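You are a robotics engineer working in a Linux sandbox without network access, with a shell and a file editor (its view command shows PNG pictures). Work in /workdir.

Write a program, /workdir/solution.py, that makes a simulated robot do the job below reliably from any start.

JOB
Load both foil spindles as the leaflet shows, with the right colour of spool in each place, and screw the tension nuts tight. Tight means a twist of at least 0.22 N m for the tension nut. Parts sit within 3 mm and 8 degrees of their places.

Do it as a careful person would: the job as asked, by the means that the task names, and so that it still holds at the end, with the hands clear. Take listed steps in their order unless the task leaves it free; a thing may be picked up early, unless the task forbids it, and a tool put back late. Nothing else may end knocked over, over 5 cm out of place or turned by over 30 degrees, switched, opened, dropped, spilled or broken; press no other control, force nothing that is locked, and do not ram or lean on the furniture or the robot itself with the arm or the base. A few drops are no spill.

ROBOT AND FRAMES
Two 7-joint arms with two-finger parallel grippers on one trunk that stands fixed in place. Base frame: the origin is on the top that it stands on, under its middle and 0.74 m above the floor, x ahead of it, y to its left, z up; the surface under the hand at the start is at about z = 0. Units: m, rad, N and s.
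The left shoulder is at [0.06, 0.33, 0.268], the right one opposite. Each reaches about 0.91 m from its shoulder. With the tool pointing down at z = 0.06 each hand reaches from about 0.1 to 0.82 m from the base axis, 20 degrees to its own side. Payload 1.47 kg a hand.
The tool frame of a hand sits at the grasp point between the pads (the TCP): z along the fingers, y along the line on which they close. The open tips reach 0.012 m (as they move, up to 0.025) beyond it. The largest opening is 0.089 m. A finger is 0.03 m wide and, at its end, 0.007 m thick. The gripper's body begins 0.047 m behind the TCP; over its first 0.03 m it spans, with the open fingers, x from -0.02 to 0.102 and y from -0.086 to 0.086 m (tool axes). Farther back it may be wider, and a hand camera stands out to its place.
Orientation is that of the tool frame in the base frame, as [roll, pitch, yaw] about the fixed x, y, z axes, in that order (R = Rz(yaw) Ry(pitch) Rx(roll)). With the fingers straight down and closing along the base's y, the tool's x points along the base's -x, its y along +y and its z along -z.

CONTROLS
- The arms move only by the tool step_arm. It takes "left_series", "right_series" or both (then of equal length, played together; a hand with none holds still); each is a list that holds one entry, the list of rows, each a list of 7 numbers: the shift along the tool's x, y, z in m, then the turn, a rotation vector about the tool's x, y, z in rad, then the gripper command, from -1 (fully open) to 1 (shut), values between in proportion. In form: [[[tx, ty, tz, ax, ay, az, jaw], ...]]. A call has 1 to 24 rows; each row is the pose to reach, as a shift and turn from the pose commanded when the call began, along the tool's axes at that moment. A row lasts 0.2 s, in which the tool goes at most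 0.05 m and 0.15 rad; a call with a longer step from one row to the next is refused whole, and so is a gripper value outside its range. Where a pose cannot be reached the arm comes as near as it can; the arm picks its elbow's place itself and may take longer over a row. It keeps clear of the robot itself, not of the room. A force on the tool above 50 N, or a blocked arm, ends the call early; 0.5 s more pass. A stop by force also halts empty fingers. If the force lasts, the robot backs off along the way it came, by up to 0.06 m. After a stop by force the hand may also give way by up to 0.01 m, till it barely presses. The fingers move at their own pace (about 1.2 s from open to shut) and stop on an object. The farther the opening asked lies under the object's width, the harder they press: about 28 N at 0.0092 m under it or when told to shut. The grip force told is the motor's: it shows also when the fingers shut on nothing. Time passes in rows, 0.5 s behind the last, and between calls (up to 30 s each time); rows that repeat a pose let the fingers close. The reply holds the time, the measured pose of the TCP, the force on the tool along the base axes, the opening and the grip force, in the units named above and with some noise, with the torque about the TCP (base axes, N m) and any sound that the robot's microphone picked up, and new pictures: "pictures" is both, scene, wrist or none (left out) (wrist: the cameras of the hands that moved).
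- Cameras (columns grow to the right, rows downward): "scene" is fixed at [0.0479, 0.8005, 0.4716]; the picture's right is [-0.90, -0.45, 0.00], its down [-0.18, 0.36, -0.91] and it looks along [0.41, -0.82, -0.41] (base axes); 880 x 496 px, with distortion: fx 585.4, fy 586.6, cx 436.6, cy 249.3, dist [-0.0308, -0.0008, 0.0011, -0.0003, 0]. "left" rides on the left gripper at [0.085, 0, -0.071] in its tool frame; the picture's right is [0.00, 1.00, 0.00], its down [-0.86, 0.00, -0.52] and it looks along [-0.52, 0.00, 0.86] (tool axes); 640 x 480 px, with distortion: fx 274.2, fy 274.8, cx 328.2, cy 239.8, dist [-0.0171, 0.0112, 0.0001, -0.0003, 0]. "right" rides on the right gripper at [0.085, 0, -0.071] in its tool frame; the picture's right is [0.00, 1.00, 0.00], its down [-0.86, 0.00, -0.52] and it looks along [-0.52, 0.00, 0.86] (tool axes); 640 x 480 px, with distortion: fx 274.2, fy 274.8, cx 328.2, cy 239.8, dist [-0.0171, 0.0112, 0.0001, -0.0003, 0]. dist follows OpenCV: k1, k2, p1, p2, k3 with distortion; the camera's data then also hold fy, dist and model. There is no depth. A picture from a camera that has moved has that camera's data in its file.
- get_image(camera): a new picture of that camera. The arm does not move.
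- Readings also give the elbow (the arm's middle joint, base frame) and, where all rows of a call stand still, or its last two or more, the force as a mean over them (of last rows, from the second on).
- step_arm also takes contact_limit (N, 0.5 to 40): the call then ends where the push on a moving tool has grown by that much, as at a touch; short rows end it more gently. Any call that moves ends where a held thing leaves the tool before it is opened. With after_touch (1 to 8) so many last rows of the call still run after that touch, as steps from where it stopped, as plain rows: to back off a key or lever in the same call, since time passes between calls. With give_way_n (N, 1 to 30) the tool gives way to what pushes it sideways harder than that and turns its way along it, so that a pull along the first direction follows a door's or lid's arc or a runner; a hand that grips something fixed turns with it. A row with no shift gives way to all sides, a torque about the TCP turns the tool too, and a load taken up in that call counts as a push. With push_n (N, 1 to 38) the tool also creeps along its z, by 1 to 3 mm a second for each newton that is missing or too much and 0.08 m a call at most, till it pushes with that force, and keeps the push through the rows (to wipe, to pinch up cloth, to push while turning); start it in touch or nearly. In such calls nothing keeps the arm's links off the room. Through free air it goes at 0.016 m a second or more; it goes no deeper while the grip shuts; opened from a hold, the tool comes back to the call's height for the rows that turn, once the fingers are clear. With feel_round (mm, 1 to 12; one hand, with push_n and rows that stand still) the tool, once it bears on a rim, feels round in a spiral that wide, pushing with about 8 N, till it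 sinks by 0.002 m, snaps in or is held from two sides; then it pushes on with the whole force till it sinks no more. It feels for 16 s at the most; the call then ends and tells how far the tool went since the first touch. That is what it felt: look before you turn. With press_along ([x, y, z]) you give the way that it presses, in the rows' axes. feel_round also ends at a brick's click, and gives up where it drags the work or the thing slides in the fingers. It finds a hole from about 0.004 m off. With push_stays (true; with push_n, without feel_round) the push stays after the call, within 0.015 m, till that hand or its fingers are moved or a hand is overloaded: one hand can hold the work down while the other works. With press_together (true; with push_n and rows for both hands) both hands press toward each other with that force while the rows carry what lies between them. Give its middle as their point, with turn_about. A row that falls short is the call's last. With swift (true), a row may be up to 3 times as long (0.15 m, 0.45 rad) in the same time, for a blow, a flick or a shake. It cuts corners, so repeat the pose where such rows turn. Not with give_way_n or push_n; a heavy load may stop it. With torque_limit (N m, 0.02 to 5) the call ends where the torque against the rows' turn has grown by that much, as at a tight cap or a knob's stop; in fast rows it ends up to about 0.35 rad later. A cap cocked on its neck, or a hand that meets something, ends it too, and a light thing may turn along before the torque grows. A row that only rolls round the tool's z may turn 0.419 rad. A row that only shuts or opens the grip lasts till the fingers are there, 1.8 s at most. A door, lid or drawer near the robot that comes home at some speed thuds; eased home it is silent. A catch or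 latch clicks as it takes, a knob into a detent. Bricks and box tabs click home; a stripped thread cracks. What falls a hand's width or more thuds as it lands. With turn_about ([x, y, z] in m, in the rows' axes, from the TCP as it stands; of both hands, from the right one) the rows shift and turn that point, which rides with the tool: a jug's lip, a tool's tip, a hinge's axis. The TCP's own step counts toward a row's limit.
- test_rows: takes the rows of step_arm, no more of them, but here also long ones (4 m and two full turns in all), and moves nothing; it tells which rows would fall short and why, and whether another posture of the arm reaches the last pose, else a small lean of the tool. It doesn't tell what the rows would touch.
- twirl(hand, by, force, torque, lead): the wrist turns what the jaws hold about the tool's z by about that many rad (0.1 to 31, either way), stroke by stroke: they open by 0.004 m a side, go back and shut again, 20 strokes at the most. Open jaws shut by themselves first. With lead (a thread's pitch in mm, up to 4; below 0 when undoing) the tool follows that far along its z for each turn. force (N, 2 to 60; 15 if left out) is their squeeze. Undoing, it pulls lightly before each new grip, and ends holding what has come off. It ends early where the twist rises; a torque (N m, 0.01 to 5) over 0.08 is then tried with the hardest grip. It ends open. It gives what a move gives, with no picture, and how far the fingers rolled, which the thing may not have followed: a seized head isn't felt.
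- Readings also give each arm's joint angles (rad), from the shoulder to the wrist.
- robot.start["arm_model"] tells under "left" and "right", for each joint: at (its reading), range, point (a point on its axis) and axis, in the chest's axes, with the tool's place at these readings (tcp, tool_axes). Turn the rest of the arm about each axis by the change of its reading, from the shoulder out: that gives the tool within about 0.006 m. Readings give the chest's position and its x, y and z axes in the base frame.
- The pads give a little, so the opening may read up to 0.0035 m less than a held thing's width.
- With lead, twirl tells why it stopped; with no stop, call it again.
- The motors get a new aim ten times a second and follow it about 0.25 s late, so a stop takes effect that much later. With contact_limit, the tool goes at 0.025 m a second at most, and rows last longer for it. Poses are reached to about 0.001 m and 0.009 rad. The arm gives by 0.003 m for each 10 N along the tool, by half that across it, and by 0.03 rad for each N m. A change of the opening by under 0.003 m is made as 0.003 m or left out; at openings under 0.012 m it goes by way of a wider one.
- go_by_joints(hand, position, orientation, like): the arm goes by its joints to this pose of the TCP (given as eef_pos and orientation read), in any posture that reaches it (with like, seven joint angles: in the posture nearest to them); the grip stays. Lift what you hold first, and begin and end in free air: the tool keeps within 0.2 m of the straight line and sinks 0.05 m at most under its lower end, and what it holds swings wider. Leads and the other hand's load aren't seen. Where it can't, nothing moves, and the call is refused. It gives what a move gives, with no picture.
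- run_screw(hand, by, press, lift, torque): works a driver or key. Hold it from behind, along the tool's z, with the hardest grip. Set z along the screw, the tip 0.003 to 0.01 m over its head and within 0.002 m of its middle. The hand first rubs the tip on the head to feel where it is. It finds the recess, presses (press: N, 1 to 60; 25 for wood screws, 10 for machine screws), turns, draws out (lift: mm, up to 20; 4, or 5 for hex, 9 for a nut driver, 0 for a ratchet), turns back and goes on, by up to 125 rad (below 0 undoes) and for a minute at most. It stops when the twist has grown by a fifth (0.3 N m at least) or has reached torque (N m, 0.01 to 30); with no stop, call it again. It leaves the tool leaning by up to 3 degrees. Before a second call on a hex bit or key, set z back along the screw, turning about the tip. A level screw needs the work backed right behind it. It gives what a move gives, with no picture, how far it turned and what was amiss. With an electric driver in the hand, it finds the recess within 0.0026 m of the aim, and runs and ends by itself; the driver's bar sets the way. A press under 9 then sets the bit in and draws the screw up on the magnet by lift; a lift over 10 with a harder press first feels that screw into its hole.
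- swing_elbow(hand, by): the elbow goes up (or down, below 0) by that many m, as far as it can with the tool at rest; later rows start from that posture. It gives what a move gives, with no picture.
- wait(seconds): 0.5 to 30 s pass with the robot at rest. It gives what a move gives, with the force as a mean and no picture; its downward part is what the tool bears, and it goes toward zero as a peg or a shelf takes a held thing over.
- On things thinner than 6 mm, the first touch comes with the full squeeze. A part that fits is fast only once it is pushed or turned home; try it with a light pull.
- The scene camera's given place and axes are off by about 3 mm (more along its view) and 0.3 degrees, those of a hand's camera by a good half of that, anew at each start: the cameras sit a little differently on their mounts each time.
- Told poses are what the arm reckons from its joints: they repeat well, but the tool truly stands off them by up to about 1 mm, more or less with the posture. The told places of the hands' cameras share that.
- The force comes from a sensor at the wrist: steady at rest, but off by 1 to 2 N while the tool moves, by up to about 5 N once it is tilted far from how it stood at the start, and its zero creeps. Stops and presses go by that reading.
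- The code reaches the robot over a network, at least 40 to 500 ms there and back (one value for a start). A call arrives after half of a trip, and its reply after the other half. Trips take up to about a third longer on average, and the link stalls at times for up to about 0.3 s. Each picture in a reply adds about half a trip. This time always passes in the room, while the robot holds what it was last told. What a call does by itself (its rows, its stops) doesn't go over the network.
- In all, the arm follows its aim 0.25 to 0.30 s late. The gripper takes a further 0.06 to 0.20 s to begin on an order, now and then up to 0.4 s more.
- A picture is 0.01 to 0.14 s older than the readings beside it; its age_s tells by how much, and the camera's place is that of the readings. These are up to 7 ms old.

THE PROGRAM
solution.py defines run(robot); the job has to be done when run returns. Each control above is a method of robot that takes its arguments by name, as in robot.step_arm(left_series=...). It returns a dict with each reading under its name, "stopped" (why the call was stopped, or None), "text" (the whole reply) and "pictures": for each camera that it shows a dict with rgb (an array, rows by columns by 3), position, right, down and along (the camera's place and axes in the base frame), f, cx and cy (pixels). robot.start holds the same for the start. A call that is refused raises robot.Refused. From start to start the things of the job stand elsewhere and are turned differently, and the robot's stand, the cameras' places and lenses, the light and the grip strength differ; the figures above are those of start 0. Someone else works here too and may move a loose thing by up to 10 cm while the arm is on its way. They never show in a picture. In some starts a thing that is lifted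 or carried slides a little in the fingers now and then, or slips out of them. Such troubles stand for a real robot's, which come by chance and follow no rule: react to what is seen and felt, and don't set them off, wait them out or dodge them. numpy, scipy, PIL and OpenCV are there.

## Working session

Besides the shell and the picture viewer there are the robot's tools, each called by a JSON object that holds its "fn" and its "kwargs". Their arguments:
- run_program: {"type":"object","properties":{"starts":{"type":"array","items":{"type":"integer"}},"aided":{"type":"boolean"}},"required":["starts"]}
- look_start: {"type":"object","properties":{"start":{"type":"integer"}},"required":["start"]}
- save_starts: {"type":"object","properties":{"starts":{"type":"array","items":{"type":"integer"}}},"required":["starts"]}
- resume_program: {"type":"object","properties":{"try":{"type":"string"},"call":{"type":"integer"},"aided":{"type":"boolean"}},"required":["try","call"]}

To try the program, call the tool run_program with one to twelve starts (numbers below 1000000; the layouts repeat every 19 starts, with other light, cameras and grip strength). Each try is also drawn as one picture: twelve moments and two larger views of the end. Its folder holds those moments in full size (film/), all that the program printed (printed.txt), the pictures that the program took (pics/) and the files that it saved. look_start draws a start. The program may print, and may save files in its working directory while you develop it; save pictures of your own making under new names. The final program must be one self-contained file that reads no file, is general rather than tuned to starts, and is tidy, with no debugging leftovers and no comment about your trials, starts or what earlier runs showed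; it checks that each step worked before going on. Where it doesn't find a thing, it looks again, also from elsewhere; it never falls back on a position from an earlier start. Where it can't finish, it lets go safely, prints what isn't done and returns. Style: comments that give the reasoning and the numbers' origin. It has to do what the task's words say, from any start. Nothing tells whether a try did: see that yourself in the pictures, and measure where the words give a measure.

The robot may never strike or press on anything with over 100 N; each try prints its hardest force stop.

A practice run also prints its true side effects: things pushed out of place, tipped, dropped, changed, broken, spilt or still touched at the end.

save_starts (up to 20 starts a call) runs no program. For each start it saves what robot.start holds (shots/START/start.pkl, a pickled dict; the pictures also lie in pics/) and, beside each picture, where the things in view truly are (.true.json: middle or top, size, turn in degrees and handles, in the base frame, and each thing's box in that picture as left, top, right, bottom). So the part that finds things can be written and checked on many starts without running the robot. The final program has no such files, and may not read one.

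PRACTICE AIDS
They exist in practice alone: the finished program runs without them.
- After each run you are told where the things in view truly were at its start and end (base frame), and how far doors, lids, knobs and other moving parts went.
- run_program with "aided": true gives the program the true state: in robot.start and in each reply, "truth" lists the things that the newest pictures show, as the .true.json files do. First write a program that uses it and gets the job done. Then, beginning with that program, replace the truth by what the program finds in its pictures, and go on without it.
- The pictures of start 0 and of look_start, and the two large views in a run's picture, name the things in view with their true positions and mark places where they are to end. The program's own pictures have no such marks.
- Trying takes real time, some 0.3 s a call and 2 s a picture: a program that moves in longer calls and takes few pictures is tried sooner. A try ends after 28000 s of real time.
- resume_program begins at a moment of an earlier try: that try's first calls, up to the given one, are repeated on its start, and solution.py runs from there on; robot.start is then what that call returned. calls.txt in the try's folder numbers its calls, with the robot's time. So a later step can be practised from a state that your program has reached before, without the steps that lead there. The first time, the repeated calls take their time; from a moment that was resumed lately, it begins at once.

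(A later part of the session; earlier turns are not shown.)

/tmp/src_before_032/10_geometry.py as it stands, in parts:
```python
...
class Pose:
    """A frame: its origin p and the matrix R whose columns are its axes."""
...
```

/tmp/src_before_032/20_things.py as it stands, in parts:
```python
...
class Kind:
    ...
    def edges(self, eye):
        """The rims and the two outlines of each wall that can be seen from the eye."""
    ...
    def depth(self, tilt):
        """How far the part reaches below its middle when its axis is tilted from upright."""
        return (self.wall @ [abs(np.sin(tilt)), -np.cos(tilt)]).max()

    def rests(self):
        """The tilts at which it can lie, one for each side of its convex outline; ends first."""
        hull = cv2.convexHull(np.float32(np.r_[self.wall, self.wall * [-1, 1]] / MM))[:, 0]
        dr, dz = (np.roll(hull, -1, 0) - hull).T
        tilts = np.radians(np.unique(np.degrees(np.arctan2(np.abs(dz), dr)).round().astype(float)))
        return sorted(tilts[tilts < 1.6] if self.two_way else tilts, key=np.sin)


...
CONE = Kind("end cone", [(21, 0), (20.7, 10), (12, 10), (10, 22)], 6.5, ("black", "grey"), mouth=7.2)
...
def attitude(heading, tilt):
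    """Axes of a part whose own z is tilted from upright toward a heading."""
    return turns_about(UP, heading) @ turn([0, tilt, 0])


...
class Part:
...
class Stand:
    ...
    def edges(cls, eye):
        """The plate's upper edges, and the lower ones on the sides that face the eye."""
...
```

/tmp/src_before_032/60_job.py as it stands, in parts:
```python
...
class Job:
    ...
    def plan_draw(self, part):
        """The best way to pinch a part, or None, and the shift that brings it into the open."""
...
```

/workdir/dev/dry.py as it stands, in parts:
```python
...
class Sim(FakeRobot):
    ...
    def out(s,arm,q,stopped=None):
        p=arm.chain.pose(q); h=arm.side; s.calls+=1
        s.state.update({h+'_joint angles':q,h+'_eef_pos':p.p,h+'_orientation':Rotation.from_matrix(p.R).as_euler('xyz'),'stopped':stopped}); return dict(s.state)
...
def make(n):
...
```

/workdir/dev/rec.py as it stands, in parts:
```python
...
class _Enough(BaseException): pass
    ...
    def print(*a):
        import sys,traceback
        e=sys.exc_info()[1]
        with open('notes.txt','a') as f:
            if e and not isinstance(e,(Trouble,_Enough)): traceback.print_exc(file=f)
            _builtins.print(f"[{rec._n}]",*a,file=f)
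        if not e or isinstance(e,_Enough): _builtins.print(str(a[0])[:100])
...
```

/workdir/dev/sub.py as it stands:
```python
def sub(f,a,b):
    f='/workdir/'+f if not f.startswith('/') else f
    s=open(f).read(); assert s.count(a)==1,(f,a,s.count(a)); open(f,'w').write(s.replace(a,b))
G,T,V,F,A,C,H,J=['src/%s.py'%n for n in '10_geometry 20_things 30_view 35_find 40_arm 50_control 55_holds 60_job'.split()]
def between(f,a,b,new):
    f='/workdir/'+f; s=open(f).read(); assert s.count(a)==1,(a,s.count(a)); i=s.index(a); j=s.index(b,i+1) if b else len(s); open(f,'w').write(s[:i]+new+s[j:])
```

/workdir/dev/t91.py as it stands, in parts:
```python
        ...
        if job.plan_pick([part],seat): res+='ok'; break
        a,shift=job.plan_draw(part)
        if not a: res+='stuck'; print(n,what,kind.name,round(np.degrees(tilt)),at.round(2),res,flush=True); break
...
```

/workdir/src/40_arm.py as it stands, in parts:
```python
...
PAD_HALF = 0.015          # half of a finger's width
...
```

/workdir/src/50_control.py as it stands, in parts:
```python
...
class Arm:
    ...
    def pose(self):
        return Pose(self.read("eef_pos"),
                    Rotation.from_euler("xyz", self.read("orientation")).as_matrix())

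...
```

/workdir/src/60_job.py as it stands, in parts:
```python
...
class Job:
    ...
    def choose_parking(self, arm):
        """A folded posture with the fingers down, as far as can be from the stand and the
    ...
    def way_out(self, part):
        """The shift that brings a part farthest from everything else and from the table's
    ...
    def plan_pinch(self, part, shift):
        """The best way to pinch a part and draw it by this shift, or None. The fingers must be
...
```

```bash
cd /workdir && cat src/60_job.py
```

```text
# --------------------------------------------------------------------------------------
# The job
# --------------------------------------------------------------------------------------

# The leaflet's steps: what goes on the left and the right spindle, seen from the stand's
# front, and its tilt. The lower end cones point their hubs up, the upper ones down.
LEAFLET = ((DISC, DISC, 0), (CONE, CONE, 0), (GOLD, BLUE, 0), (DOUBLE, DOUBLE, 0),
           (RED, SILVER, 0), (CONE, CONE, np.pi), (SPRING, SPRING, 0), (NUT, NUT, 0))

HOVER = 0.06            # from this high the camera shows a part clear of the fingers
OVER_TIP = 0.015        # a part that has slid in the fingers still clears the spindle
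LONGEST_FALL = 0.025    # a part may slide down the last bit of its spindle by itself
TOUCH = 5               # newtons: well over the 2 N by which the force is off in a move
PUSH = 8                # enough to slide a part over the chamfers that centre it
DRAW = 0.07             # drawn this far from a wall, a part has room for the hand beside it
LOOKOUT = 0.34          # the tool's height for a survey; the leaflet's top is at 0.27
TRIES = 30              # per part; a move by somebody else or a set-down each cost one

NUT_START = 0.171       # the height of a nut's middle when it is set on its stud
PITCH, NUT_TURNS = 0.00125, 6       # an M8 thread, and the turns from there to the spring
NUT_HOME = NUT_START - NUT_TURNS * PITCH
NUT_SLACK = 0.011       # between strokes the fingers open this much wider than the nut
LIGHT_GRIP = 0.0045     # shutting to this much under its width squeezes with about 12 N
# Torques in N m. The knurls make the reading peak about a quarter over the steady twist, so
# TIGHT proves the 0.22 asked for. A last stroke adds what the fingers can give, up to FIRM.
STIFF, TIGHT, FIRM = 0.15, 0.3, 0.5
# For turning, the hand is upright over the nut, with the fingertips just past its head.
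NUT_HOLD = Part(NUT, Pose((fingertip(2 * NUT.radius) - 0.005) * UP, np.diag([1.0, -1, -1])))


@dataclass
class Seat:
    """The place of one part: its spindle, its tilt and the height of its middle."""
    kind: Kind
    spindle: int
    tilt: float
    height: float

    def __str__(self):
        return f"{self.kind.name} on the {('left', 'right')[self.spindle]} spindle"


def seats():
    """All places in the leaflet's order. Rims bear on rims, and hubs vanish in the spools."""
    tops = [Stand.TOP, Stand.TOP]
    for *kinds, tilt in LEAFLET:
        for spindle, kind in enumerate(kinds):
            low, high = np.sort(kind.rim * np.cos(tilt))
            yield Seat(kind, spindle, tilt, NUT_START if kind is NUT else tops[spindle] - low)
            tops[spindle] += high - low


@dataclass
class Approach:
    """A way for an arm to come down to a place: `held` is the part in the tool frame,
    `place` its pose in the room, and `posture` the arm's at the top."""
    cost: float
    arm: Arm
    held: Part
    place: Pose
    posture: np.ndarray


COST = attrgetter("cost")


class Job:
    def __init__(self, robot):
        self.robot, self.room = robot, Room()
        self.arms = [Arm(robot, side) for side in HANDS]
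        self.rng = np.random.default_rng(0)
        self.parking = {}       # each arm's posture out of the way
        self.tried = []         # the postures from which the present step has been tried
        self.last_seen = None   # where the part for the present step was last
        self.misses = 0         # how many tries in a row at taking a part have failed
        self.regrip = False     # whether the held part has to be set down and taken anew

    # ---- Getting about ----

    def other(self, arm):
        return self.arms[arm is self.arms[0]]

    def waiting(self, arm):
        """Where an arm waits while the other moves. Until the room is known, it stays put."""
        return self.parking.get(arm, arm.joints)

    def space(self, arm, hand, work=None, other_at=None):
        """The room for an arm. The other arm is taken to be waiting unless told otherwise."""
        other = self.other(arm)
        centres, radii = other.chain.balls((self.waiting(other) if other_at is None else other_at)[None],
                                           hand_balls(MAX_OPENING)[::3])
        solids = [self.room.table.walls([each.chain.shoulder for each in self.arms]), *self.room.obstacles(work)]
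        return Space(arm.chain, hand, solids, [*MAST, *other.chain.column], (centres[0], radii),
                     floor=0.08 if self.room.furnished else LOOKOUT)

    def travel_space(self, arm, other_at=None):
        hand = hand_balls(arm.width)
        if arm.held:
            hand = np.r_[hand, [[*arm.held.pose.p, np.hypot(arm.held.kind.radius, arm.held.kind.height / 2)]]]
        return self.space(arm, hand, other_at=other_at)

    def travel(self, arm, goal):
        """Go to a posture on a free way. Where the robot refuses a leg or ends it in another
        posture, the rest is planned anew, in shorter legs."""
        longest = 2.5
        for _ in range(5):
            space = self.travel_space(arm, self.other(arm).joints)
            way = space.route(arm.joints, goal, self.rng)
            if way is None:
                raise Trouble(f"no free way for the {arm.side} arm")
            for q in [q for a, b in zip([arm.joints, *way], way) for q in space.legs(a, b, longest)]:
                before = arm.joints
                went = arm.go(q)
                self.check_grip(arm)
                if went and arm.reply["stopped"]:
                    why = arm.reply["stopped"]
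                    arm.go(before)
                    raise Trouble(why)
                if not went or np.abs(arm.joints - q).max() > 0.5:
                    longest = max(0.6 * np.abs(q - before).max(), 0.2)
                    break
            else:
                return
        raise Trouble(f"the {arm.side} arm did not reach its posture")

    def park(self, arm):
        if np.abs(arm.joints - self.waiting(arm)).max() > 0.2:
            self.travel(arm, self.waiting(arm))

    def reach_out(self, arm, posture):
        """Only one arm is out at a time, so neither can fence the other in."""
        self.park(self.other(arm))
        self.travel(arm, posture)

    def choose_parking(self, arm):
        """A folded posture with the fingers down, as far as can be from the stand and the
        other arm. It must crowd no wall, and should leave room for a hand over each spindle."""
        q = np.array([[q1, q2, 0, q4, 0, np.pi - q2 - q4, 0] for q1, q2, q4 in product(
            np.linspace(-1.6, 1.6, 17), (0, -0.3, -0.55, -0.8), np.linspace(1.3, 2.3, 5))])
        space = self.space(arm, hand_balls(MAX_OPENING), other_at=np.zeros(7))
        (centres, radii), tools = arm.chain.balls(q, space.hand), arm.chain.pose(q).p
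        aside = np.min([Rod(foot, foot + 0.5 * UP, 0).distance(centres) - radii
                        for foot in self.room.stand.out(Stand.FEET)], (0, 2))
        away = norm(tools - self.room.stand.p) + norm(tools - self.other(arm).chain.shoulder)
        return q[np.argmax(100 * np.minimum(space.clearance(q), 0.02) + 20 * np.minimum(aside, 0.13)
                           + away - 2 * norm(tools - arm.chain.shoulder) - 9 * (tools[:, 2] < 0.25))]

    # ---- Looking ----

    def hiders(self, arm):
        other = self.other(arm)
        return [*MAST, *arm.chain.column, *other.chain.column, *other.chain.hiders(self.waiting(other))]

    def look(self, arm):
        """A picture from the hand, which also tells how a held part sits in the fingers."""
        view, held = arm.view(self.hiders(arm)), arm.held
        if held:
            match, axis = fit_held(view, arm.pose, held), held.pose.R[:, 2]
            if match.score > PRESENT:
                held.pose = arm.pose.inverse() @ match.pose
            if axis @ held.pose.R[:, 2] < np.cos(0.45):
                self.regrip = True
                raise Trouble(f"the {held.kind.name} has turned in the fingers")
            view.hiders.append(Part(held.kind, arm.pose @ held.pose).solid)
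        return view

    def survey_from(self, arm):
        view = self.look(arm)
        self.room.survey(view)
        self.room.watch(view)
        return view

    def lookouts(self, arm, places, worth):
        """Postures high over the table, each with the worth of what its camera would show."""
        space, shoulder = self.travel_space(arm), arm.chain.shoulder
        for _ in range(50):
            spot = shoulder + self.rng.uniform(0.2, 0.62) * level(self.rng.uniform(-np.pi, np.pi))
            tool = Pose(np.r_[spot[:2], LOOKOUT], tool_axes(self.rng.choice(HEADINGS), self.rng.uniform(0, 0.7)))
            q = arm.chain.postures(tool)
            if len(q):
                effort = arm.chain.awkwardness(q) + 0.4 * np.abs(q - arm.joints).max(1)
                q = q[effort.argmin()]
                if space.clearance(q[None])[0] > 0.012:
                    view = View(self.robot.start["pictures"][arm.side], tool @ arm.mount,
                                Fingers.hiders(tool, arm.width) + self.hiders(arm))
                    yield worth[self.shown(view, places)].sum() / (3 + effort.min()), arm, q

    def shown(self, view, places):
        return view.shows(places, self.room.leaflet()) & (norm(places - view.camera.p) < SIGHT - 0.04)

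    def search(self, done, near=None, views=()):
        """Look from ever new places until `done`. Each is chosen to show as much as it can of
        what has been seen least, above all near a given point."""
        views = list(views)
        for _ in range(12):
            if done(views):
                return
            places = self.room.table.places(0.03, beyond=0.03).reshape(-1, 3)
            worth = 0.25 ** sum((self.shown(view, places) for view in views), np.zeros(len(places)))
            if near is not None:
                worth *= np.exp(-norm((places - near)[:, :2]) / 0.2)
            choices = [choice for arm in self.arms for choice in self.lookouts(arm, places, worth)]
            for _, arm, q in sorted(choices, key=lambda choice: -choice[0])[:4]:
                if self.travel_space(arm).route(arm.joints, q, self.rng):
                    self.reach_out(arm, q)
                    views.append(self.survey_from(arm))
                    break

    def missing(self, kind):
        """Whether fewer parts of this kind are known than the leaflet calls for."""
        known = [part.kind for parts in (self.room.loose, *self.room.stacks) for part in parts]
        return known.count(kind) < [seat.kind for seat in seats()].count(kind)

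    def first_survey(self):
        """Find the table, the stand, the leaflet and all sixteen parts, then make room to work."""
        self.search(lambda views: len(views) >= 6 and not any(map(self.missing, KINDS)),
                    views=[self.survey_from(arm) for arm in self.arms])
        if not self.room.furnished:
            raise Trouble("the stand or the leaflet was not found")
        # The arm that has come nearer to the other's shoulder goes first, to leave it room.
        for arm in sorted(self.arms, key=lambda arm: norm(arm.pose.p - self.other(arm).chain.shoulder)):
            self.travel(arm, self.choose_parking(arm))
        self.parking = {arm: arm.joints for arm in self.arms}

    # ---- Planning ----

    def path(self, held, place):
        """The poses of the tool on its way down to a place, and how far the part has yet to
        go from the last. A spindle is first looked at past the part."""
        tool, kind = place @ held.pose.inverse(), held.kind
        lean, backward = tool.R[2, 0], np.cross(tool.R[:, 1], UP)
        if self.room.spindle_at(place.p) is None:
            # Leaning its farthest, the hand comes in at a slant and so reaches under things.
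            return (tool.shifted(HOVER * UP + 0.025 * (lean > 0.8) * backward), tool), 0.0
        top = tool.shifted(max(Stand.TIP + OVER_TIP + kind.height / 2 - place.p[2], 0.025) * UP)
        fall = max(lowest_on_spindle(held, place) - place.p[2], 0.0)
        # The more the hand leans, the farther ahead the part hides what lies under it.
        back = (kind.radius + 0.005 + 0.02 * lean) * backward
        return (top.shifted(back), top, tool.shifted(fall * UP)), fall

    def work_space(self, arm, held, place):
        return self.space(arm, hand_balls(2 * held.kind.radius + SLACK), work=place.p)

    def ways_down(self, arm, space, held, places, paths, now):
        """The approaches to these places, best first. A second try should differ from the first."""
        options = space.options(paths, now, need=0.004, enough=0.016)
        return sorted((Approach(cost + 2 * sum(np.abs(q - old).max() < 0.5 for old in self.tried),
                                arm, held, places[index], q) for cost, index, q in options), key=COST)

    def approach(self, arm, held, places, now, longest_fall=0.0):
        """The best way down to one of these places, or None. Leaning far back costs extra,
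        since the camera then looks nearly level and tells distances badly."""
        if not places:
            return None
        paths, falls = zip(*(self.path(held, place) for place in places))
        space, lean = self.work_space(arm, held, places[0]), paths[0][0].R[2, 0]
        for best in self.ways_down(arm, space, held, places, paths, now) if falls[0] <= longest_fall else ():
            best.cost += 20 * falls[0] + 5 * max(-0.4 - lean, 0)
            return best
        return None

    def approach_seat(self, arm, held, seat, now):
        point = self.room.foot(seat.spindle) + seat.height * UP
        return self.approach(arm, held, ways_to_leave(held, point, seat.tilt), now, LONGEST_FALL)

    def free_spots(self):
        """Places on the table that both arms reach well and with room around, best first."""
        spots = self.room.table.places(0.02, beyond=-0.08).reshape(-1, 3)
        trunk = [*MAST, *(arm.chain.column[0] for arm in self.arms)]
        to_things, to_trunk = (np.min([solid.distance(spots + z * UP) for solid in solids for z in (0, 0.1, 0.2)], 0)
                               for solids in (self.room.obstacles(), trunk))
        stretch = np.max([norm(spots - arm.chain.shoulder * [1, 1, 0]) for arm in self.arms], 0)
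        merit = 3 * np.minimum(to_things, 0.08) + np.minimum(to_trunk, 0.2) - np.maximum(stretch, 0.5)
        for _ in range(10):
            spot = spots[merit.argmax()]
            merit[norm(spots - spot) < 0.07] = -9
            yield spot

    def approach_table(self, arm, held, tilt, now, seat=None):
        """The best way to set a part down, or None. Given its seat, the way on counts too."""
        best = None
        for spot in self.free_spots():
            found = self.approach(arm, held, ways_to_leave(held, spot + held.kind.depth(tilt) * UP, tilt), now)
            if found and seat and (not best or found.cost < best.cost):
                onward = self.pick_for_seat([Part(held.kind, found.place)], seat)
< truncated lines 286-414 >
...     view, sideways = self.look(arm), arm.pose.R[:, 1]
        steepness = unit(view.camera.p - part.pose.p)[2]
        ways = [sideways, steepness * np.cross(sideways, UP), (1 - steepness) * unit(part.pose.p - first_eye)]
        match = fit(view, part.kind, part.pose, freedom(0.006 * np.array(ways)), self.room.spindles())
        if match.score < PRESENT or norm(match.pose.p - part.pose.p) > 0.005:
            raise Trouble(f"the {part.kind.name} is no longer between the fingers")
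        return match.pose.p

    def draw_out(self, part):
        """Pinch a part that lies against something, perhaps askew, and draw it into the open."""
        kind, room, shift = part.kind, self.room, self.way_out(part)
        approach = room.spindle_at(part.pose.p) is None and self.plan_pinch(part, shift)
        view = approach and self.go_over(approach)
        # It may have been seen wrongly, so whatever comes of this, it has to be found anew.
        self.last_seen, self.misses = part.pose.p, 0
        room.loose.remove(part)
        room.tumbled.add(kind)
        if not approach:
            raise Trouble(f"no way to take the {kind.name}")
        arm, askew = approach.arm, freedom(0.005 * np.eye(3), 0.3 * part.pose.R.T[:2])
        match = fit_part(view, kind, part.pose, askew, room.leaflet() + room.spindles())
        if match.score < PRESENT:
            raise Trouble(f"the {kind.name} is not as it was seen before")
        top, low = self.confirm(arm, approach.held, approach.place.shifted((match.pose.p - part.pose.p) * [1, 1, 0]))
        self.descend(arm, kind, top, low)
        arm.set_opening(0)
        step_down = room.ground(part.pose.p) - room.ground(part.pose.p + shift)
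        if arm.move(low.shifted(0.002 * UP), low.shifted(0.002 * UP + shift), step=0.005, contact_limit=PUSH):
            arm.go_to_height(low.p[2] - step_down, step=0.005, contact_limit=TOUCH)
        arm.set_opening(2 * kind.radius + SLACK)
        arm.go_to_height(top.p[2], step=0.02)
        room.watch(self.look(arm))

    def let_go(self, arm, **options):
        kind, arm.held = arm.held.kind, None
        arm.set_opening(2 * kind.radius + SLACK, **options)

    def set_down(self, arm, tilts, seat=None):
        """Leave the held part on the table, at the first of these tilts that can be done."""
        approach = next(filter(None, (self.approach_table(arm, arm.held, tilt, arm.joints, seat)
                                      for tilt in tilts)), None)
        if not approach:
            raise Trouble(f"there is no place to set the {arm.held.kind.name} down")
        held, place = arm.held, approach.place
        self.room.watch(self.go_over(approach))
        if any(part.solid.distance(place.p) < held.kind.radius + 0.005 for part in self.room.loose):
            raise Trouble("the place for setting down is taken")
        top, low = self.confirm(arm, held, place)
        arm.move(top)
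        try:
            arm.move(low.shifted(-0.001 * UP), step=0.005, contact_limit=TOUCH)
            self.check_grip(arm)
            self.let_go(arm)
            self.room.loose.append(Part(held.kind, place))
        finally:
            arm.move(top)

    def lower(self, arm, height):
        """Lead the held part down its spindle until the tool is at this height. Where it
        lands on the tip, the shaft's shoulder or a hub, it feels round for the way on. The
        rows are shorter at first, as the part may start out in touch."""
        # Caught there, a nut is 6 mm too high and any other part 12 mm or more.
        tolerance = 0.0025 if arm.held.kind is NUT else 0.005
        for _ in range(6):
            for end, step in ((arm.aim.p[2] - 0.03, 0.0025), (0, 0.005)):
                if arm.aim.p[2] < height or not arm.go_to_height(max(end, height - MM), step=step, contact_limit=PUSH):
                    break
            self.check_grip(arm)
            reached = arm.pose.p[2]
            if reached < height + tolerance:
                return
            arm.move(rest=2, push_n=6, feel_round=4, press_along=(-UP @ arm.aim.R).tolist())
            self.check_grip(arm)
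            if arm.pose.p[2] > reached - 0.0015:
                break
        self.regrip = True
        raise Trouble(f"the {arm.held.kind.name} sticks {(arm.pose.p[2] - height) / MM:.0f} mm over its seat")

    def find_tip(self, view, spindle):
        """Where a spindle's tip is. The plate tells it within 3 mm, the tip itself better. In a
        level look its height is left free too, lest an error there pass for distance."""
        room = self.room
        plate_seen = room.measure_stand(view)
        tip = Pose(room.foot(spindle) + Stand.TIP * UP, np.eye(3))
        ways = freedom(np.diag([0.004, 0.004, 0.002 * (1 - unit(view.camera.p - tip.p)[2])]))
        match = fit(view, Stud, tip, ways, [part.solid for part in room.stacks[spindle]])
        if match.score > (0.25 if plate_seen else 0.3) and room.spindle_at(match.pose.p) == spindle:
            return match.pose.p
        if plate_seen:
            return tip.p
        self.search(lambda views: views and room.measure_stand(views[-1]), near=room.stand.p)
        raise Trouble("the stand was not to be seen where it had been")

    def thread(self, approach, seat):
        """Put the held part on its spindle, and tell whether it is then seen in its seat.
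        Part and tip are measured in one picture, so most of the camera's and the arm's
        errors drop out."""
        arm, held = approach.arm, approach.held
        tip = self.find_tip(self.go_over(approach), seat.spindle)
        top, low = self.confirm(arm, held, Pose(np.r_[tip[:2], seat.height], approach.place.R))
        self.last_seen = tip
        arm.settle(top.shifted(-0.009 * UP))
        try:
            self.check_grip(arm)
            self.lower(arm, low.p[2])
            self.look(arm)      # a part that has swivelled on the tip has gone down beside it
            self.let_go(arm, pictures="wrist")
            return self.accept(seat, self.fit_on_spindle(fit, self.look(arm), seat), SEATED)
        finally:
            arm.go_to_height(top.p[2])

    def fit_on_spindle(self, fitter, view, seat):
        foot = self.room.foot(seat.spindle)
        return fitter(view, seat.kind, Pose(foot + seat.height * UP, attitude(0, seat.tilt)),
                      freedom(np.diag([0.002, 0.002, 0.012])), [Rod(foot, foot + Stand.TIP * UP, Stand.SHAFT)])

    def accept(self, seat, match, least_score):
        """Count a seat as filled if the fit shows its part there. A spool that had stayed on
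        a hub would be 12 mm too high; a view from above tells heights to about 6 mm."""
        part = Part(seat.kind, Pose(self.room.foot(seat.spindle) + seat.height * UP, match.pose.R))
        filled = (match.score > least_score and abs(match.pose.p[2] - seat.height) < 0.009
                  and abs(part.tilt - seat.tilt) < 0.1)
        if filled:
            self.room.stacks[seat.spindle].append(part)
        return filled

    def inspect(self, seat):
        """Look down a spindle for a part that was last over it. Tells whether it is in its
        seat. One that hangs higher up or upside down counts as loose, to be taken off again."""
        view = self.go_over(self.approach_nut(seat.spindle))
        self.room.measure_stand(view)
        tilts = (0, np.pi) if seat.kind is NUT else (seat.tilt,)    # only a nut's ends look alike
        matches = [max((self.fit_on_spindle(fit_part, view, replace(seat, height=height, tilt=tilt))
                        for tilt in tilts), key=AGREEMENT)
                   for height in np.arange(seat.height, Stand.TIP + seat.kind.height, 0.02)]
        if self.accept(seat, matches[0], 0.28):
            return True
        best = max(matches, key=EVIDENCE)
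        if best.score > FOUND:
            self.room.note([Part(seat.kind, best.pose, best.evidence)])
        return False

    def fetch(self, seat):
        """Get a part for this seat into a hand. Parts that are the right way up come first."""
        kind, room = seat.kind, self.room
        self.search(lambda views: not self.missing(kind), near=self.last_seen)
        if self.missing(kind):
            room.tumbled.add(kind)
        parts = [part for part in room.loose if part.kind is kind]
        parts = [part for part in parts if abs(part.tilt - seat.tilt) < 0.1] or parts
        if not parts:
            raise Lost(f"no {kind.name} is to be seen")
        approach = self.misses < 4 and self.plan_pick(parts, seat)
        if not approach:
            self.draw_out(parts[-1])
            raise Trouble(f"the {kind.name} had to be drawn into the open")
        self.pick(approach)

    def load(self, seat):
        """One try at filling a seat, from whatever state the last try left."""
        if not any(arm.held for arm in self.arms):
            near = self.last_seen is not None and norm((self.last_seen - self.room.foot(seat.spindle))[:2]) < 0.06
            if near and self.inspect(seat):
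                return
            self.fetch(seat)
        arm = next(arm for arm in self.arms if arm.held)
        if arm.held.kind is not seat.kind:
            self.set_down(arm, arm.held.kind.rests())
            raise Trouble("another part was in the way")
        approach = not self.regrip and self.approach_seat(arm, arm.held, seat, arm.joints)
        if not approach:
            self.set_down(arm, self.tilts_toward(seat), seat)
            raise Trouble(f"the {seat.kind.name} needs another grip")
        if not self.thread(approach, seat):
            raise Trouble(f"the {seat.kind.name} is not to be seen in its place")

    # ---- The nuts ----

    def approach_nut(self, spindle):
        """The way straight down to a spindle's nut that leaves the longest stroke for turning."""
        places, usable = ways_to_leave(NUT_HOLD, self.room.foot(spindle) + NUT_START * UP, 0), []
        paths = [self.path(NUT_HOLD, place)[0][-2:] for place in places]
        sink = paths[0][0].p[2] - paths[0][1].p[2]
        for arm in self.arms:
            space = self.work_space(arm, NUT_HOLD, places[0])
            ways = self.ways_down(arm, space, NUT_HOLD, places, paths, arm.joints)[:12]
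            if ways:
                q = np.array([way.posture for way in ways])
                strokes = space.roll_room(q, 1, sink) + space.roll_room(q, -1, sink)
                usable += [replace(way, cost=way.cost + 12 / stroke)
                           for way, stroke in zip(ways, strokes) if stroke > 0.7]
        if not usable:
            raise Trouble("no room to turn the nut")
        return min(usable, key=COST)

    def spin(self, arm, space, nut, angle):
        """Turn a nut with a light grip, stroke by stroke, by this angle or until it is stiff."""
        sense, left, width = np.sign(angle), abs(angle), 2 * NUT.radius
        while left > 0:
            arm.roll(-sense * space.roll_room(arm.joints[None], -sense)[0], then=width - LIGHT_GRIP)
            before, stroke = arm.aim, min(space.roll_room(arm.joints[None], sense)[0], left + 0.5)
            if stroke < 0.5:
                raise Trouble("no room to turn the nut")
            free = arm.roll(sense * stroke, lead=PITCH, then=width + NUT_SLACK, torque_limit=STIFF if sense > 0 else 1)
            if not free:
                stroke = (sense * turn_vector(before.R.T @ arm.aim.R)[2] + 0.1) % (2 * np.pi) - 0.1
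                arm.set_opening(width + NUT_SLACK)
            nut.pose.p[2] = np.clip(nut.pose.p[2] - sense * stroke * PITCH / (2 * np.pi), NUT_HOME, NUT_START)
            left = (left - stroke) * free

    @staticmethod
    def tighten(arm, space, torque):
        """One slow stroke with the full grip. Tells whether the nut withstood this torque."""
        arm.roll(-min(space.roll_room(arm.joints[None], -1)[0], 0.6), then=0)
        arm.move(rest=2)    # the twist from shutting on the knurls dies away
        withstood = not arm.roll(0.58, rate=0.025, torque_limit=torque)
        arm.set_opening(2 * NUT.radius + NUT_SLACK)
        return withstood

    def screw(self, seat):
        """Run a nut down its stud, then tighten it with the full grip."""
        nut, approach = self.room.stacks[seat.spindle][-1], self.approach_nut(seat.spindle)
        arm, view = approach.arm, self.go_over(approach)
        self.room.measure_stand(view)
        match = fit(view, NUT, nut.pose, on_table(0.003))
        if match.score < PRESENT:
            self.search(lambda views: views and self.room.measure_stand(views[-1]), near=self.room.stand.p)
            raise Trouble("the nut is not to be seen on its stud")
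        place = Pose(match.pose.p, approach.place.R)
        top, low = self.confirm(arm, NUT_HOLD, place)
        space = self.work_space(arm, NUT_HOLD, place)
        self.descend(arm, NUT, top, low, NUT_SLACK)
        try:
            for _ in range(2):
                self.spin(arm, space, nut, 2 * np.pi * ((nut.pose.p[2] - NUT_HOME) / PITCH + 1))
                if nut.pose.p[2] < NUT_HOME + PITCH:
                    break
            else:   # stiff well before the spring: a crossed thread is undone, not forced
                self.spin(arm, space, nut, 2 * np.pi * (nut.pose.p[2] - NUT_START) / PITCH - 1)
                raise Trouble("the nut got stiff too early")
            if not any(self.tighten(arm, space, TIGHT) for _ in range(3)):
                raise Trouble("the nut is not tight yet")
            self.tighten(arm, space, FIRM)
        finally:
            arm.set_opening(2 * NUT.radius + SLACK)
            arm.go_to_height(top.p[2])

    # ---- All together ----

    def persist(self, name, step, *args):
        """Try a step until it works. Each try starts from what is seen and felt then, so even
        a refused call or a computation that fails on an odd picture is worth another."""
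        self.tried, self.last_seen, tries = [], None, TRIES
        while tries > 0:
            try:
                step(*args)
                return True
            except Exception as trouble:
                print(f"{name}: {trouble}")
                tries -= 5 if isinstance(trouble, Lost) else 1      # a search is many looks
        return False

    def clear(self, arm):
        if arm.held:
            self.set_down(arm, arm.held.kind.rests())
        self.park(arm)

    def run(self):
        steps = [("finding the things", self.first_survey)]
        for seat in seats():
            steps.append((f"putting the {seat}", self.load, seat))
            if seat.kind is NUT:
                steps.append((f"tightening the {seat}", self.screw, seat))
        while steps and self.persist(*steps[0]):
            steps.pop(0)
        for arm in self.arms:
            self.persist(f"clearing the {arm.side} hand", self.clear, arm)
        print("Not done: " + "; ".join(step[0] for step in steps) if steps else "Both spindles are loaded and tight.")


def run(robot):
    Job(robot).run()
```

```bash
cd /workdir && sed -n 284,416p src/60_job.py
```

```text
            if found and seat and (not best or found.cost < best.cost):
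                onward = self.pick_for_seat([Part(held.kind, found.place)], seat)
                found.cost += onward.cost / 2 if onward else 9
            best = min(filter(None, (best, found)), key=COST, default=None)
            if best and best.cost < 2.5:
                break
        return best

    @staticmethod
    def tilts_toward(seat):
        return sorted(seat.kind.rests(), key=lambda tilt: abs(tilt - seat.tilt))

    def best_pick(self, parts, tilt, onward):
        """The best way to take one of the parts such that `onward` finds a way to leave it."""
        best = None
        for part in parts:
            for held, places in ways_to_take(part, tilt):
                for arm in self.arms:
                    pick = self.approach(arm, held, places, arm.joints)
                    put = pick and (not best or pick.cost < best.cost) and onward(arm, held, pick.posture)
                    if put and (not best or pick.cost + put.cost < best.cost):
                        best, pick.cost = pick, pick.cost + put.cost
                if best and best.cost < 1.5:    # easy postures with full clearance
                    return best
        return best

    def pick_for_seat(self, parts, seat):
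        return self.best_pick(parts, seat.tilt, lambda arm, held, q: self.approach_seat(arm, held, seat, q))

    def pick_for_table(self, parts, tilt):
        return self.best_pick(parts, tilt, lambda arm, held, q: self.approach_table(arm, held, tilt, q))

    def plan_pick(self, parts, seat):
        """Take a part so that it can go straight to its seat; failing that, so that it can
        be set down where the other arm reaches it, or turned nearer to the right way up.
        A part that has rolled against another is freed by taking that one away first."""
        pick = self.pick_for_seat(parts, seat)
        for tilt in self.tilts_toward(seat):
            pick = pick or self.pick_for_table(parts, tilt)
        gaps = {other: parts[0].solid.distance(other.pose.p) for other in self.room.loose if other not in parts}
        for other in sorted(gaps, key=gaps.get):
            if not pick and gaps[other] < 0.09:
                pick = self.pick_for_table([other], other.tilt)
        return pick

    def way_out(self, part):
        """The shift that brings a part farthest from everything else and from the table's
        edges; of several good ones, that toward the best free spot."""
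        space, table = self.space(self.arms[0], None, work=part.pose.p), self.room.table.box
        solids = [Walls(table.pose, table.half), *space.solids, *space.trunk, *space.chain.column]
        shifts = DRAW * np.array([level(heading) for heading in HEADINGS])
        track = part.pose.p * [1, 1, 0.5] + np.linspace(shifts / 4, shifts, 4)
        gaps = np.min([solid.distance(track) for solid in solids], 0).clip(max=DRAW)
        return shifts[np.argmax(gaps.mean(0) - 0.1 * norm(track[-1] - next(self.free_spots())))]

    def plan_pinch(self, part, shift):
        """The best way to pinch a part and draw it by this shift, or None. The fingers must be
        free when nearly shut too, so that they catch nothing else. Only where there is no
        room for their whole width do they take it by their edges."""
        hand, ways = np.r_[hand_balls(2 * part.kind.radius + SLACK), hand_balls(0.02)], []
        for past in (PAD_HALF, 0.006):
            for (held, places), arm in product(ways_to_pinch(part, past), self.arms):
                paths = [(top, low, low.shifted(shift), low.shifted(shift + HOVER * UP))
                         for (top, low), _ in (self.path(held, place) for place in places)]
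                ways += self.ways_down(arm, self.space(arm, hand, part.pose.p), held, places, paths, arm.joints)
            if ways:
                return min(ways, key=COST)
        return None

    # ---- Taking and leaving ----

    def check_grip(self, arm):
        if arm.held and not arm.grips(arm.held.kind):
            kind, arm.held, self.last_seen = arm.held.kind, None, arm.pose.p
            self.room.tumbled.add(kind)
            arm.set_opening(2 * kind.radius + SLACK)
            raise Trouble(f"the {kind.name} is not in the fingers")

    def go_over(self, approach):
        """Bring the hand to the top of an approach, and look from there."""
        self.tried.append(approach.posture)
        self.reach_out(approach.arm, approach.posture)
        return self.look(approach.arm)

    def confirm(self, arm, held, place):
        """The two ends of the way down to a place that has just been measured, if the arm
        can go that way from here."""
        path, fall = self.path(held, place)
        clearance = self.work_space(arm, held, place).sweep(arm.joints[None], [path[-2:]])[0]
        if clearance < 0 or fall > 1.2 * LONGEST_FALL:
            raise Trouble(f"the way down for the {held.kind.name} is not free")
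        return path[-2:]

    @staticmethod
    def descend(arm, kind, top, low, slack=SLACK):
        """Bring the open fingers down round a part. Where they meet something, or the robot
        keeps the arm from going all the way, they go back up."""
        arm.opening = 2 * kind.radius + slack
        arm.move(top)
        if not arm.move(low, step=0.005, contact_limit=TOUCH) or norm(arm.pose.p - low.p) > 0.004:
            arm.move(top, step=0.02)
            raise Trouble(f"the fingers did not get down to the {kind.name}")

    def pick(self, approach):
        arm, held, kind, room = approach.arm, approach.held, approach.held.kind, self.room
        self.last_seen = approach.place.p
        above = self.go_over(approach)
        self.misses += 1
        part = room.find_again(above, kind, approach.place)
        if not part:
            raise Trouble(f"the {kind.name} is not as it was seen before")
        top, low = self.confirm(arm, held, part.pose)
        self.descend(arm, kind, top, low)
        try:
            middle = self.between_fingers(arm, part, above.camera.p)
            if norm(middle - part.pose.p) > 0.0015:
                arm.move(low.shifted((middle - part.pose.p) * [1, 1, 0]), contact_limit=TOUCH)
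            middle = arm.pose.into(middle) * [1, 0, 1]      # shutting centres it
            arm.set_opening(0)
            room.loose.remove(part)
            arm.held, self.regrip = Part(kind, Pose(middle, held.pose.R)), False
            self.check_grip(arm)
        finally:
            arm.move(top, step=0.02)
        self.misses = 0
        self.check_grip(arm)

    def between_fingers(self, arm, part, first_eye):
        """Where a part is, seen just before the fingers shut. A level look tells no distance
        by itself, but it tells where on the first look's line of sight the part lies."""
        view, sideways = self.look(arm), arm.pose.R[:, 1]
        steepness = unit(view.camera.p - part.pose.p)[2]
        ways = [sideways, steepness * np.cross(sideways, UP), (1 - steepness) * unit(part.pose.p - first_eye)]
```

```bash
cd /workdir && cat src/55_holds.py; cat dev/dry.py; cat dev/inject.py; cat dev/build_inject.sh
```

```text
# --------------------------------------------------------------------------------------
# Ways to hold a part
# --------------------------------------------------------------------------------------

# The fingers always close level, across a part's rim. The hand may lean: then a spindle
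# passes in front of the gripper's body, and a part can be led much farther down it. Beyond
# -45 degrees the camera would meet the table, beyond 62 the plug box.
LEANS = np.radians([40, 0, 58, 20, 49, -30, -43])
LEAN_RANGE = np.radians([-45, 62])
SLACK = 0.018       # the fingers open this much wider than the part


def end_tilt(slant, tilt):
    """A hold keeps its `slant`, the sum of the hand's lean and the part's tilt toward the
    same heading. Gives the sign of a tilt at which the hand's lean is usable, or None."""
    usable = [t for t in (tilt, -tilt) if LEAN_RANGE[0] < wrap(slant - t) < LEAN_RANGE[1]]
    return min(usable, key=lambda t: abs(wrap(slant - t)), default=None)


def slant_of(held):
    return np.arctan2(held.pose.R[0, 2], -held.pose.R[2, 2])


def design_hold(kind, slant, tilts):
    """The part in the tool frame, placed so that the pads cover its rim well (18 mm of it
    are enough) and no deeper than that needs, while their corners stay 1.5 mm over
    whatever bears the part at each of the tilts. None if they would miss the rim."""
    R, tip = np.diag([1, -1, -1]) @ turn([0, slant, 0]), fingertip(2 * kind.radius)
    middles = lattice(-0.04, 0.04, 0, 0.05, 0.5 * MM).reshape(-1, 3)[:, [0, 2, 1]]
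    rim = middles[:, None] + np.linspace(*kind.rim, 20)[:, None] * R[:, 2]
    inside = np.minimum(PAD_HALF - MM - np.abs(rim[..., 0]), tip - rim[..., 2])
    covered = np.clip(inside / (4 * MM), 0, 1).mean(1) * np.ptp(kind.rim)
    merit = np.minimum(covered, 0.018) + 0.03 * middles[:, 2] - 0.005 * np.abs(middles[:, 0])
    for tilt in tilts:
        up = R @ attitude(0, tilt)[2]
        corner = tip * up[2] - PAD_HALF * abs(up[0]) - middles @ up
        hub_sinks = upright(tilt) and kind in (CONE, DOUBLE)    # into the spool below
        bearing = (kind.rim * np.cos(tilt)).min() if hub_sinks else -kind.depth(tilt)
        merit[corner < bearing + 1.5 * MM] = -1
    best = merit.argmax()
    return Part(kind, Pose(middles[best], R)) if covered[best] > 1.5 * MM else None


def ways_to_take(part, tilt):
    """Holds with which a part can be taken as it lies and brought to this tilt, each with
    the poses of the part's frame that fit the hold; a standing part has one per heading."""
    x, y, _ = part.pose.R[:, 2]
    forms = [(HEADINGS, part.tilt)]
    if not upright(part.tilt):
        forms = [([np.arctan2(y, x)], part.tilt), ([np.arctan2(-y, -x)], -part.tilt)]
        forms += [(heading, start + np.pi) for heading, start in forms if part.kind.two_way]
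    for lean, (headings, start) in product(LEANS, forms):
        end = end_tilt(lean + start, tilt)
        held = end is not None and design_hold(part.kind, lean + start, (start, end))
        if held:
            yield held, [Pose(part.pose.p, attitude(heading, start)) for heading in headings]


def ways_to_pinch(part, past):
    """Rough holds that only serve to shift a part: the fingers close on it from any side at
    which it fits between them. Their corners stay 3 mm over the ground and reach so far
    `past` its middle."""
    kind = part.kind
    places = [flat_pose(*part.pose.p[:2], heading, part.pose.p[2]) for heading in HEADINGS]
    places = [place for place in places
              if np.abs(place.into(part.pose.out(kind.circles[:, :3]))[:, 1]).max() < kind.radius + SLACK / 4]
    for lean in LEANS[LEANS >= 0]:
        R = tool_axes(0, lean)
        tips = np.array([past - PAD_HALF * np.cos(lean), 0, PAD_HALF * np.sin(lean) + 3 * MM - kind.depth(part.tilt)])
        yield Part(kind, Pose(tips - fingertip(0.02) * R[:, 2], R).inverse()), places


def ways_to_leave(held, point, tilt):
    """The poses in which a held part can be left at this point with this tilt."""
    end = end_tilt(slant_of(held), tilt)
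    return [] if end is None else [Pose(point, attitude(heading, end)) for heading in HEADINGS]


def lowest_on_spindle(held, place):
    """How low the middle of a part can be led before the hand nears the spindle's tip."""
    balls = hand_balls(2 * held.kind.radius)
    centres = (place @ held.pose.inverse()).out(balls[:, :3]) - place.p
    reach = balls[:, 3] + 6 * MM
    over = (norm(centres[:, :2]) < reach + Stand.SHAFT) & (balls[:, 2] < -0.05)    # not the fingers
    return Stand.TIP - (centres[:, 2] - reach)[over].min(initial=1.0)


"""Kinematic dry run of the planner on the stored rooms (no pictures)."""
import os; os.environ['OMP_NUM_THREADS']=os.environ['OPENBLAS_NUM_THREADS']='1'
import lib,pickle,time,sys,types
from vis import *
from data import *
lib.TRIES=5
import traceback,builtins
def _print(*a):
    e=sys.exc_info()[1]
    if e and not isinstance(e,Trouble): traceback.print_exc(file=sys.stdout)
    builtins.print('.....',*a)
lib.print=_print
ROOMS=pickle.load(open('rooms.pkl','rb'))
lib.fit=lib.fit_part=lambda view,kind,pose,*a,**k: Match(pose,0.6,1,100)
lib.skin_share=lambda *a,**k:0
class Sim(FakeRobot):
    def setup(s,job): s.job=job; s.state=dict(s.start); s.state['pictures']={}; s.t=0; s.turned=0; s.calls=0
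    def out(s,arm,q,stopped=None):
        p=arm.chain.pose(q); h=arm.side; s.calls+=1
        s.state.update({h+'_joint angles':q,h+'_eef_pos':p.p,h+'_orientation':Rotation.from_matrix(p.R).as_euler('xyz'),'stopped':stopped}); return dict(s.state)
    def go_by_joints(s,hand,position,orientation,like):
        arm=s.job.arms[hand=='right']; s.t+=1.5+np.abs(arm.joints-like).max()*0.7; return s.out(arm,np.array(like))
    def wait(s,seconds): s.t+=seconds; return dict(s.state)
    def step_arm(s,left_series=None,right_series=None,torque_limit=None,**kw):
        arm=s.job.arms[left_series is None]; q=arm.joints[None]; s.t+=0.9; last=0
        for row in (left_series or right_series)[0]:
            T=arm.aim@Pose(np.array(row[:3]),turn(row[3:6])); s.t+=0.2
            for _ in range(2): q,ok=arm.chain.follow(q,T.p[None],T.R[None])
            w=(1-row[6])/2*MAX_OPENING
            if w<1e-6: w=2*s.job.kind.radius
            s.state[arm.side+'_gripper_width']=w
            if torque_limit:
                s.turned+=row[5]-last; last=row[5]
                if s.turned>38.5 and row[5]>0: return s.out(arm,q[0],'the torque grew')
        return s.out(arm,q[0])
class Dry(Job):
    def look(s,arm): return types.SimpleNamespace(camera=arm.pose)
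    def search(s,*a,**k): pass
    def find_tip(s,v,sp): return s.room.foot(sp)
    def survey_from(s,arm): pass
    def load(s,seat):
        s.kind=seat.kind; s.robot.turned=0; return super().load(seat)
    def pick(s,a):
        s.note('^',a); super().pick(a)
    def thread(s,a,seat): s.note('v',a); return super().thread(a,seat)
    def approach_nut(s,*a):
        a=super().approach_nut(*a); s.note('N',a); return a
    def note(s,t,a):
        lean=np.degrees(np.arcsin((a.place@a.held.pose.inverse()).R[2,0]))
        s.line+=(f" {a.arm.side[0]}{lean:.0f}/{a.cost:.1f} " if a.cost>1.5 or abs(lean-40)>1 else a.arm.side[0]) if t=='^' else f" N{a.cost:.1f}" if t=='N' else ''
def make(n):
    d=ROOMS[n]; sim=Sim(log(d['run'])[0][2]); job=Dry(sim); sim.setup(job); room=job.room; job.line=''; job.keep=None
    room.table.box=Box(Pose(*d['table'][:2]),d['table'][2])
    room.fixtures={k:Match(Pose(*f)) for k,f in zip((Stand,Leaflet),d['fix'])}
    room.loose=[Part(KINDS[k],Pose(p,R),e) for k,p,R,e in d['parts']]
    for p in true_parts(n%19):
        if all(norm(p.pose.p-o.pose.p)>0.02 for o in room.loose):
            if p.kind is GOLD: p.kind=SILVER
            room.loose.append(p)
    def watch(v):
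        if job.keep: room.loose=job.keep; job.keep=None
    room.watch=watch; room.measure_stand=lambda v:True
    return sim,job
if __name__=='__main__':
  for n in map(int,sys.argv[1:]):
    sim,job=make(n); t=time.time(); print('==',n,n%19); job.run(); print(job.line,'| cpu %.0f sim %.0f calls %d'%(time.time()-t,sim.t,sim.calls),flush=True)

# Practice only: provoke the rare cases (a part that lands on its side, a part led beside the tip).
_pick, _find_tip, _fetch, _draw = Job.pick, Job.find_tip, Job.fetch, Job.draw_out
def _luck(self):
    if not hasattr(self,'luck'):
        self.luck=np.random.default_rng(int(abs(self.robot.start['left_eef_pos'][0])*1e4))
    return self.luck
def _pick2(self, approach):
    _pick(self, approach)
    arm, kind = approach.arm, approach.held.kind
    if kind not in self.dropped and _luck(self).random() < _P_DROP:
        self.dropped.add(kind)
        lean = np.arcsin(arm.aim.R[2,0])
        for a in (1.2, 1.0, 0.8, 0.6):
            goal = Pose(arm.aim.p+0.01*UP, arm.aim.R @ turn([0, (-a if lean>0.1 else a), 0]))
            q, sp, ok = arm.joints[None], self.travel_space(arm), True
            for s in np.linspace(0,1,14):
                P = arm.aim.toward(goal,s); q,fine = arm.chain.follow(q,P.p[None],P.R[None]); ok &= bool(fine[0] and sp.clearance(q)[0]>0.003)
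            if ok:
                arm.move(goal); break
        print('','INJECT drop', kind.name, a, ok)
        arm.set_opening(2*kind.radius+0.02); arm.set_opening(0)
        self.misses=4
        self.check_grip(arm)
def _fetch2(self, seat):
    if _luck(self).random()<0.08: self.misses=4; print('','INJECT draw')
    return _fetch(self, seat)
def _draw2(self, part):
    print('','DRAW',part.kind.name,part.pose.p.round(3),round(np.degrees(part.tilt)),self.way_out(part).round(3),max(a.reply['time_s'] for a in self.arms))
    _draw(self, part)
    print('','DRAWN',[(p.pose.p.round(3),round(np.degrees(p.tilt))) for p in self.room.loose if p.kind is part.kind])
def _find_tip2(self, view, spindle):
    tip=_find_tip(self,view,spindle)
    arm=next(a for a in self.arms if a.held)
    if arm.held.kind not in self.moves and _luck(self).random()<_P_MOVE:
        self.moves.add(arm.held.kind); d=_luck(self).choice([-1,1,1])*_luck(self).uniform(0.007,0.016)
        print('','INJECT tip off',arm.held.kind.name,round(d,4),arm.reply['time_s']); tip=tip+d*np.cross(arm.pose.R[:,1],UP)
    return tip
Job.dropped, Job.moves = set(), set()
Job.pick, Job.find_tip, Job.fetch, Job.draw_out = _pick2, _find_tip2, _fetch2, _draw2
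cd /workdir; cat src/*.py > solution.py; echo "_P_DROP=$1; _P_MOVE=$2; _LIMIT=$3" >> solution.py; cat dev/inject.py dev/rec.py >> solution.py; python3 -c "exec(open('/workdir/solution.py').read())"
```

```bash
cd /workdir/dev && cat lib.py | head -20; python3 - <<'E'
from sub import *
sub(J,'''        free when nearly shut too, so that they catch nothing else. Only where there is no
        room for their whole width do they take it by their edges."""''','''        free when nearly shut too, so that they catch nothing else. Only where there is no
        room for their whole width do they take it by their edges, at worst just short of its
        middle: there a rim slopes by 15 degrees, at which rubber still holds."""''')
sub(J,"for past in (PAD_HALF, 0.006):","for past in (PAD_HALF, 0.006, 0, -part.kind.radius / 4):")
sub('dev/t91.py',"a,shift=job.plan_draw(part)","shift=job.way_out(part); a=job.plan_pinch(part,shift)")
E
cat > t103.py <<'E'
from dry import *
sim,job=make(29); room=job.room
for a in job.arms: job.parking[a]=job.choose_parking(a); a.reply=sim.out(a,job.parking[a]); a.aim=a.pose
tilt=min(CONE.rests(),key=lambda t:abs(CONE.depth(t)-0.015))
print(CONE.radius,np.degrees(tilt))
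for h in range(-180,180,30):
    part=Part(CONE,Pose(np.array([-0.054,-0.037,CONE.depth(tilt)]),attitude(np.radians(h+10),tilt))); room.loose=[part]
    shift=job.way_out(part); a=job.plan_pinch(part,shift)
    print(h+10,shift.round(3),a and (a.arm.side,round(a.cost,1),a.held.pose.p.round(4)),flush=True)
E
python3 t103.py; nproc
```

```text
"""Loads the src pieces into one namespace."""
import glob,sys
for _f in sorted(glob.glob('/workdir/src/*.py')): exec(compile(open(_f).read(),_f,'exec'))
np.set_printoptions(precision=4,suppress=True,linewidth=170)
class FakeRobot:
    class Refused(Exception): pass
    def __init__(s,start): s.start=start
0.021 132.0
-170 [-0.049 -0.049  0.   ] ('right', np.float64(4.3), array([0.0062, 0.    , 0.0367]))
-140 [-0.049 -0.049  0.   ] ('right', np.float64(4.3), array([0.0062, 0.    , 0.0367]))
-110 [-0.049 -0.049  0.   ] ('right', np.float64(4.3), array([0.0062, 0.    , 0.0367]))
-80 [-0.049 -0.049  0.   ] ('right', np.float64(4.3), array([0.0062, 0.    , 0.0367]))
-50 [-0.049 -0.049  0.   ] ('right', np.float64(4.3), array([0.0062, 0.    , 0.0367]))
-20 [-0.049 -0.049  0.   ] ('right', np.float64(4.3), array([0.0062, 0.    , 0.0367]))
10 [-0.049 -0.049  0.   ] ('right', np.float64(4.3), array([0.0062, 0.    , 0.0367]))
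40 [-0.049 -0.049  0.   ] ('right', np.float64(4.3), array([0.0062, 0.    , 0.0367]))
70 [-0.049 -0.049  0.   ] ('right', np.float64(4.3), array([0.0062, 0.    , 0.0367]))
100 [-0.049 -0.049  0.   ] ('right', np.float64(4.3), array([0.0062, 0.    , 0.0367]))
130 [-0.049 -0.049  0.   ] ('right', np.float64(4.3), array([0.0062, 0.    , 0.0367]))
160 [-0.049 -0.049  0.   ] ('right', np.float64(4.3), array([0.0062, 0.    , 0.0367]))
2
```

```bash
cd /workdir && ls runs | tail -16; tail -30 runs/036_start977370/printed.txt; tail -60 runs/036_start977370/calls.txt | cut -c1-140
```

```text
035_start24
035_start26
035_start30
036_start252093
036_start455674
036_start461593
036_start468868
036_start494391
036_start553710
036_start564840
036_start899110
036_start90249
036_start925895
036_start927361
036_start977370
037_start29
putting the end cone on the right spindle: the end cone is not in the fingers
putting the end cone on the right spindle: another part was in the way
putting the end cone on the right spindle: no way to take the end cone
putting the end cone on the right spindle: no way to take the end cone
putting the end cone on the right spindle: no way to take the end cone
putting the end cone on the right spindle: no way to take the end cone
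putting the end cone on the right spindle: no end cone is to be seen
putting the end cone on the right spindle: no way to take the end cone
putting the end cone on the right spindle: no way to take the end cone
putting the end cone on the right spindle: no way to take the end cone
putting the end cone on the right spindle: no way to take the end cone
putting the end cone on the right spindle: no way to take the end cone
putting the end cone on the right spindle: no way to take the end cone
putting the end cone on the right spindle: no way to take the end cone
putting the end cone on the right spindle: no way to take the end cone
putting the end cone on the right spindle: no way to take the end cone
putting the end cone on the right spindle: no way to take the end cone
putting the end cone on the right spindle: no way to take the end cone
putting the end cone on the right spindle: no end cone is to be seen
putting the end cone on the right spindle: no way to take the end cone
putting the end cone on the right spindle: no way to take the end cone
putting the end cone on the right spindle: no way to take the end cone
Not done: putting the end cone on the right spindle; putting the tension spring on the left spindle; putting the tension spring on the right spindle; putting the tension nut on the left spindle; tightening the tension nut on the left spindle; putting the tension nut on the right spindle; tightening the tension nut on the right spindle
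742 1908.2 s step_arm
743 1911.2 s go_by_joints
744 1912.2 s step_arm
745 1919.2 s go_by_joints
746 1920.5 s go_by_joints
747 1923.7 s go_by_joints
748 1924.7 s step_arm
749 1927.9 s go_by_joints
750 1929.7 s step_arm
751 1941.1 s go_by_joints
752 1944.2 s go_by_joints
753 1945.6 s go_by_joints
754 1948.0 s go_by_joints
755 1951.0 s go_by_joints
756 1952.3 s go_by_joints
757 1954.2 s step_arm
758 1956.8 s go_by_joints
759 1959.3 s go_by_joints
760 1961.8 s go_by_joints
761 1964.8 s go_by_joints
762 1967.9 s go_by_joints
763 1969.4 s go_by_joints
764 1970.9 s go_by_joints
765 1972.3 s go_by_joints
766 1973.6 s go_by_joints
767 1974.8 s go_by_joints
768 1975.8 s step_arm
769 1979.1 s go_by_joints
770 1981.2 s go_by_joints
771 1983.4 s go_by_joints
772 1985.5 s go_by_joints
773 1987.7 s go_by_joints
774 1990.0 s go_by_joints
775 1992.2 s go_by_joints
776 1993.2 s step_arm
777 1996.2 s go_by_joints
778 1998.0 s step_arm
779 2001.7 s go_by_joints
780 2003.8 s go_by_joints
781 2005.6 s go_by_joints
782 2008.1 s go_by_joints
783 2010.9 s go_by_joints
784 2012.0 s go_by_joints
785 2013.0 s step_arm
786 2015.6 s go_by_joints
787 2016.6 s step_arm
788 2026.9 s go_by_joints
789 2029.9 s go_by_joints
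790 2032.1 s go_by_joints
791 2034.5 s go_by_joints
792 2035.5 s step_arm
793 2039.2 s go_by_joints
794 2041.5 s go_by_joints
795 2044.2 s go_by_joints
796 2045.7 s go_by_joints
797 2046.9 s go_by_joints
798 2047.9 s step_arm
799 2058.3 s go_by_joints
800 2059.8 s go_by_joints
801 2061.7 s go_by_joints
```

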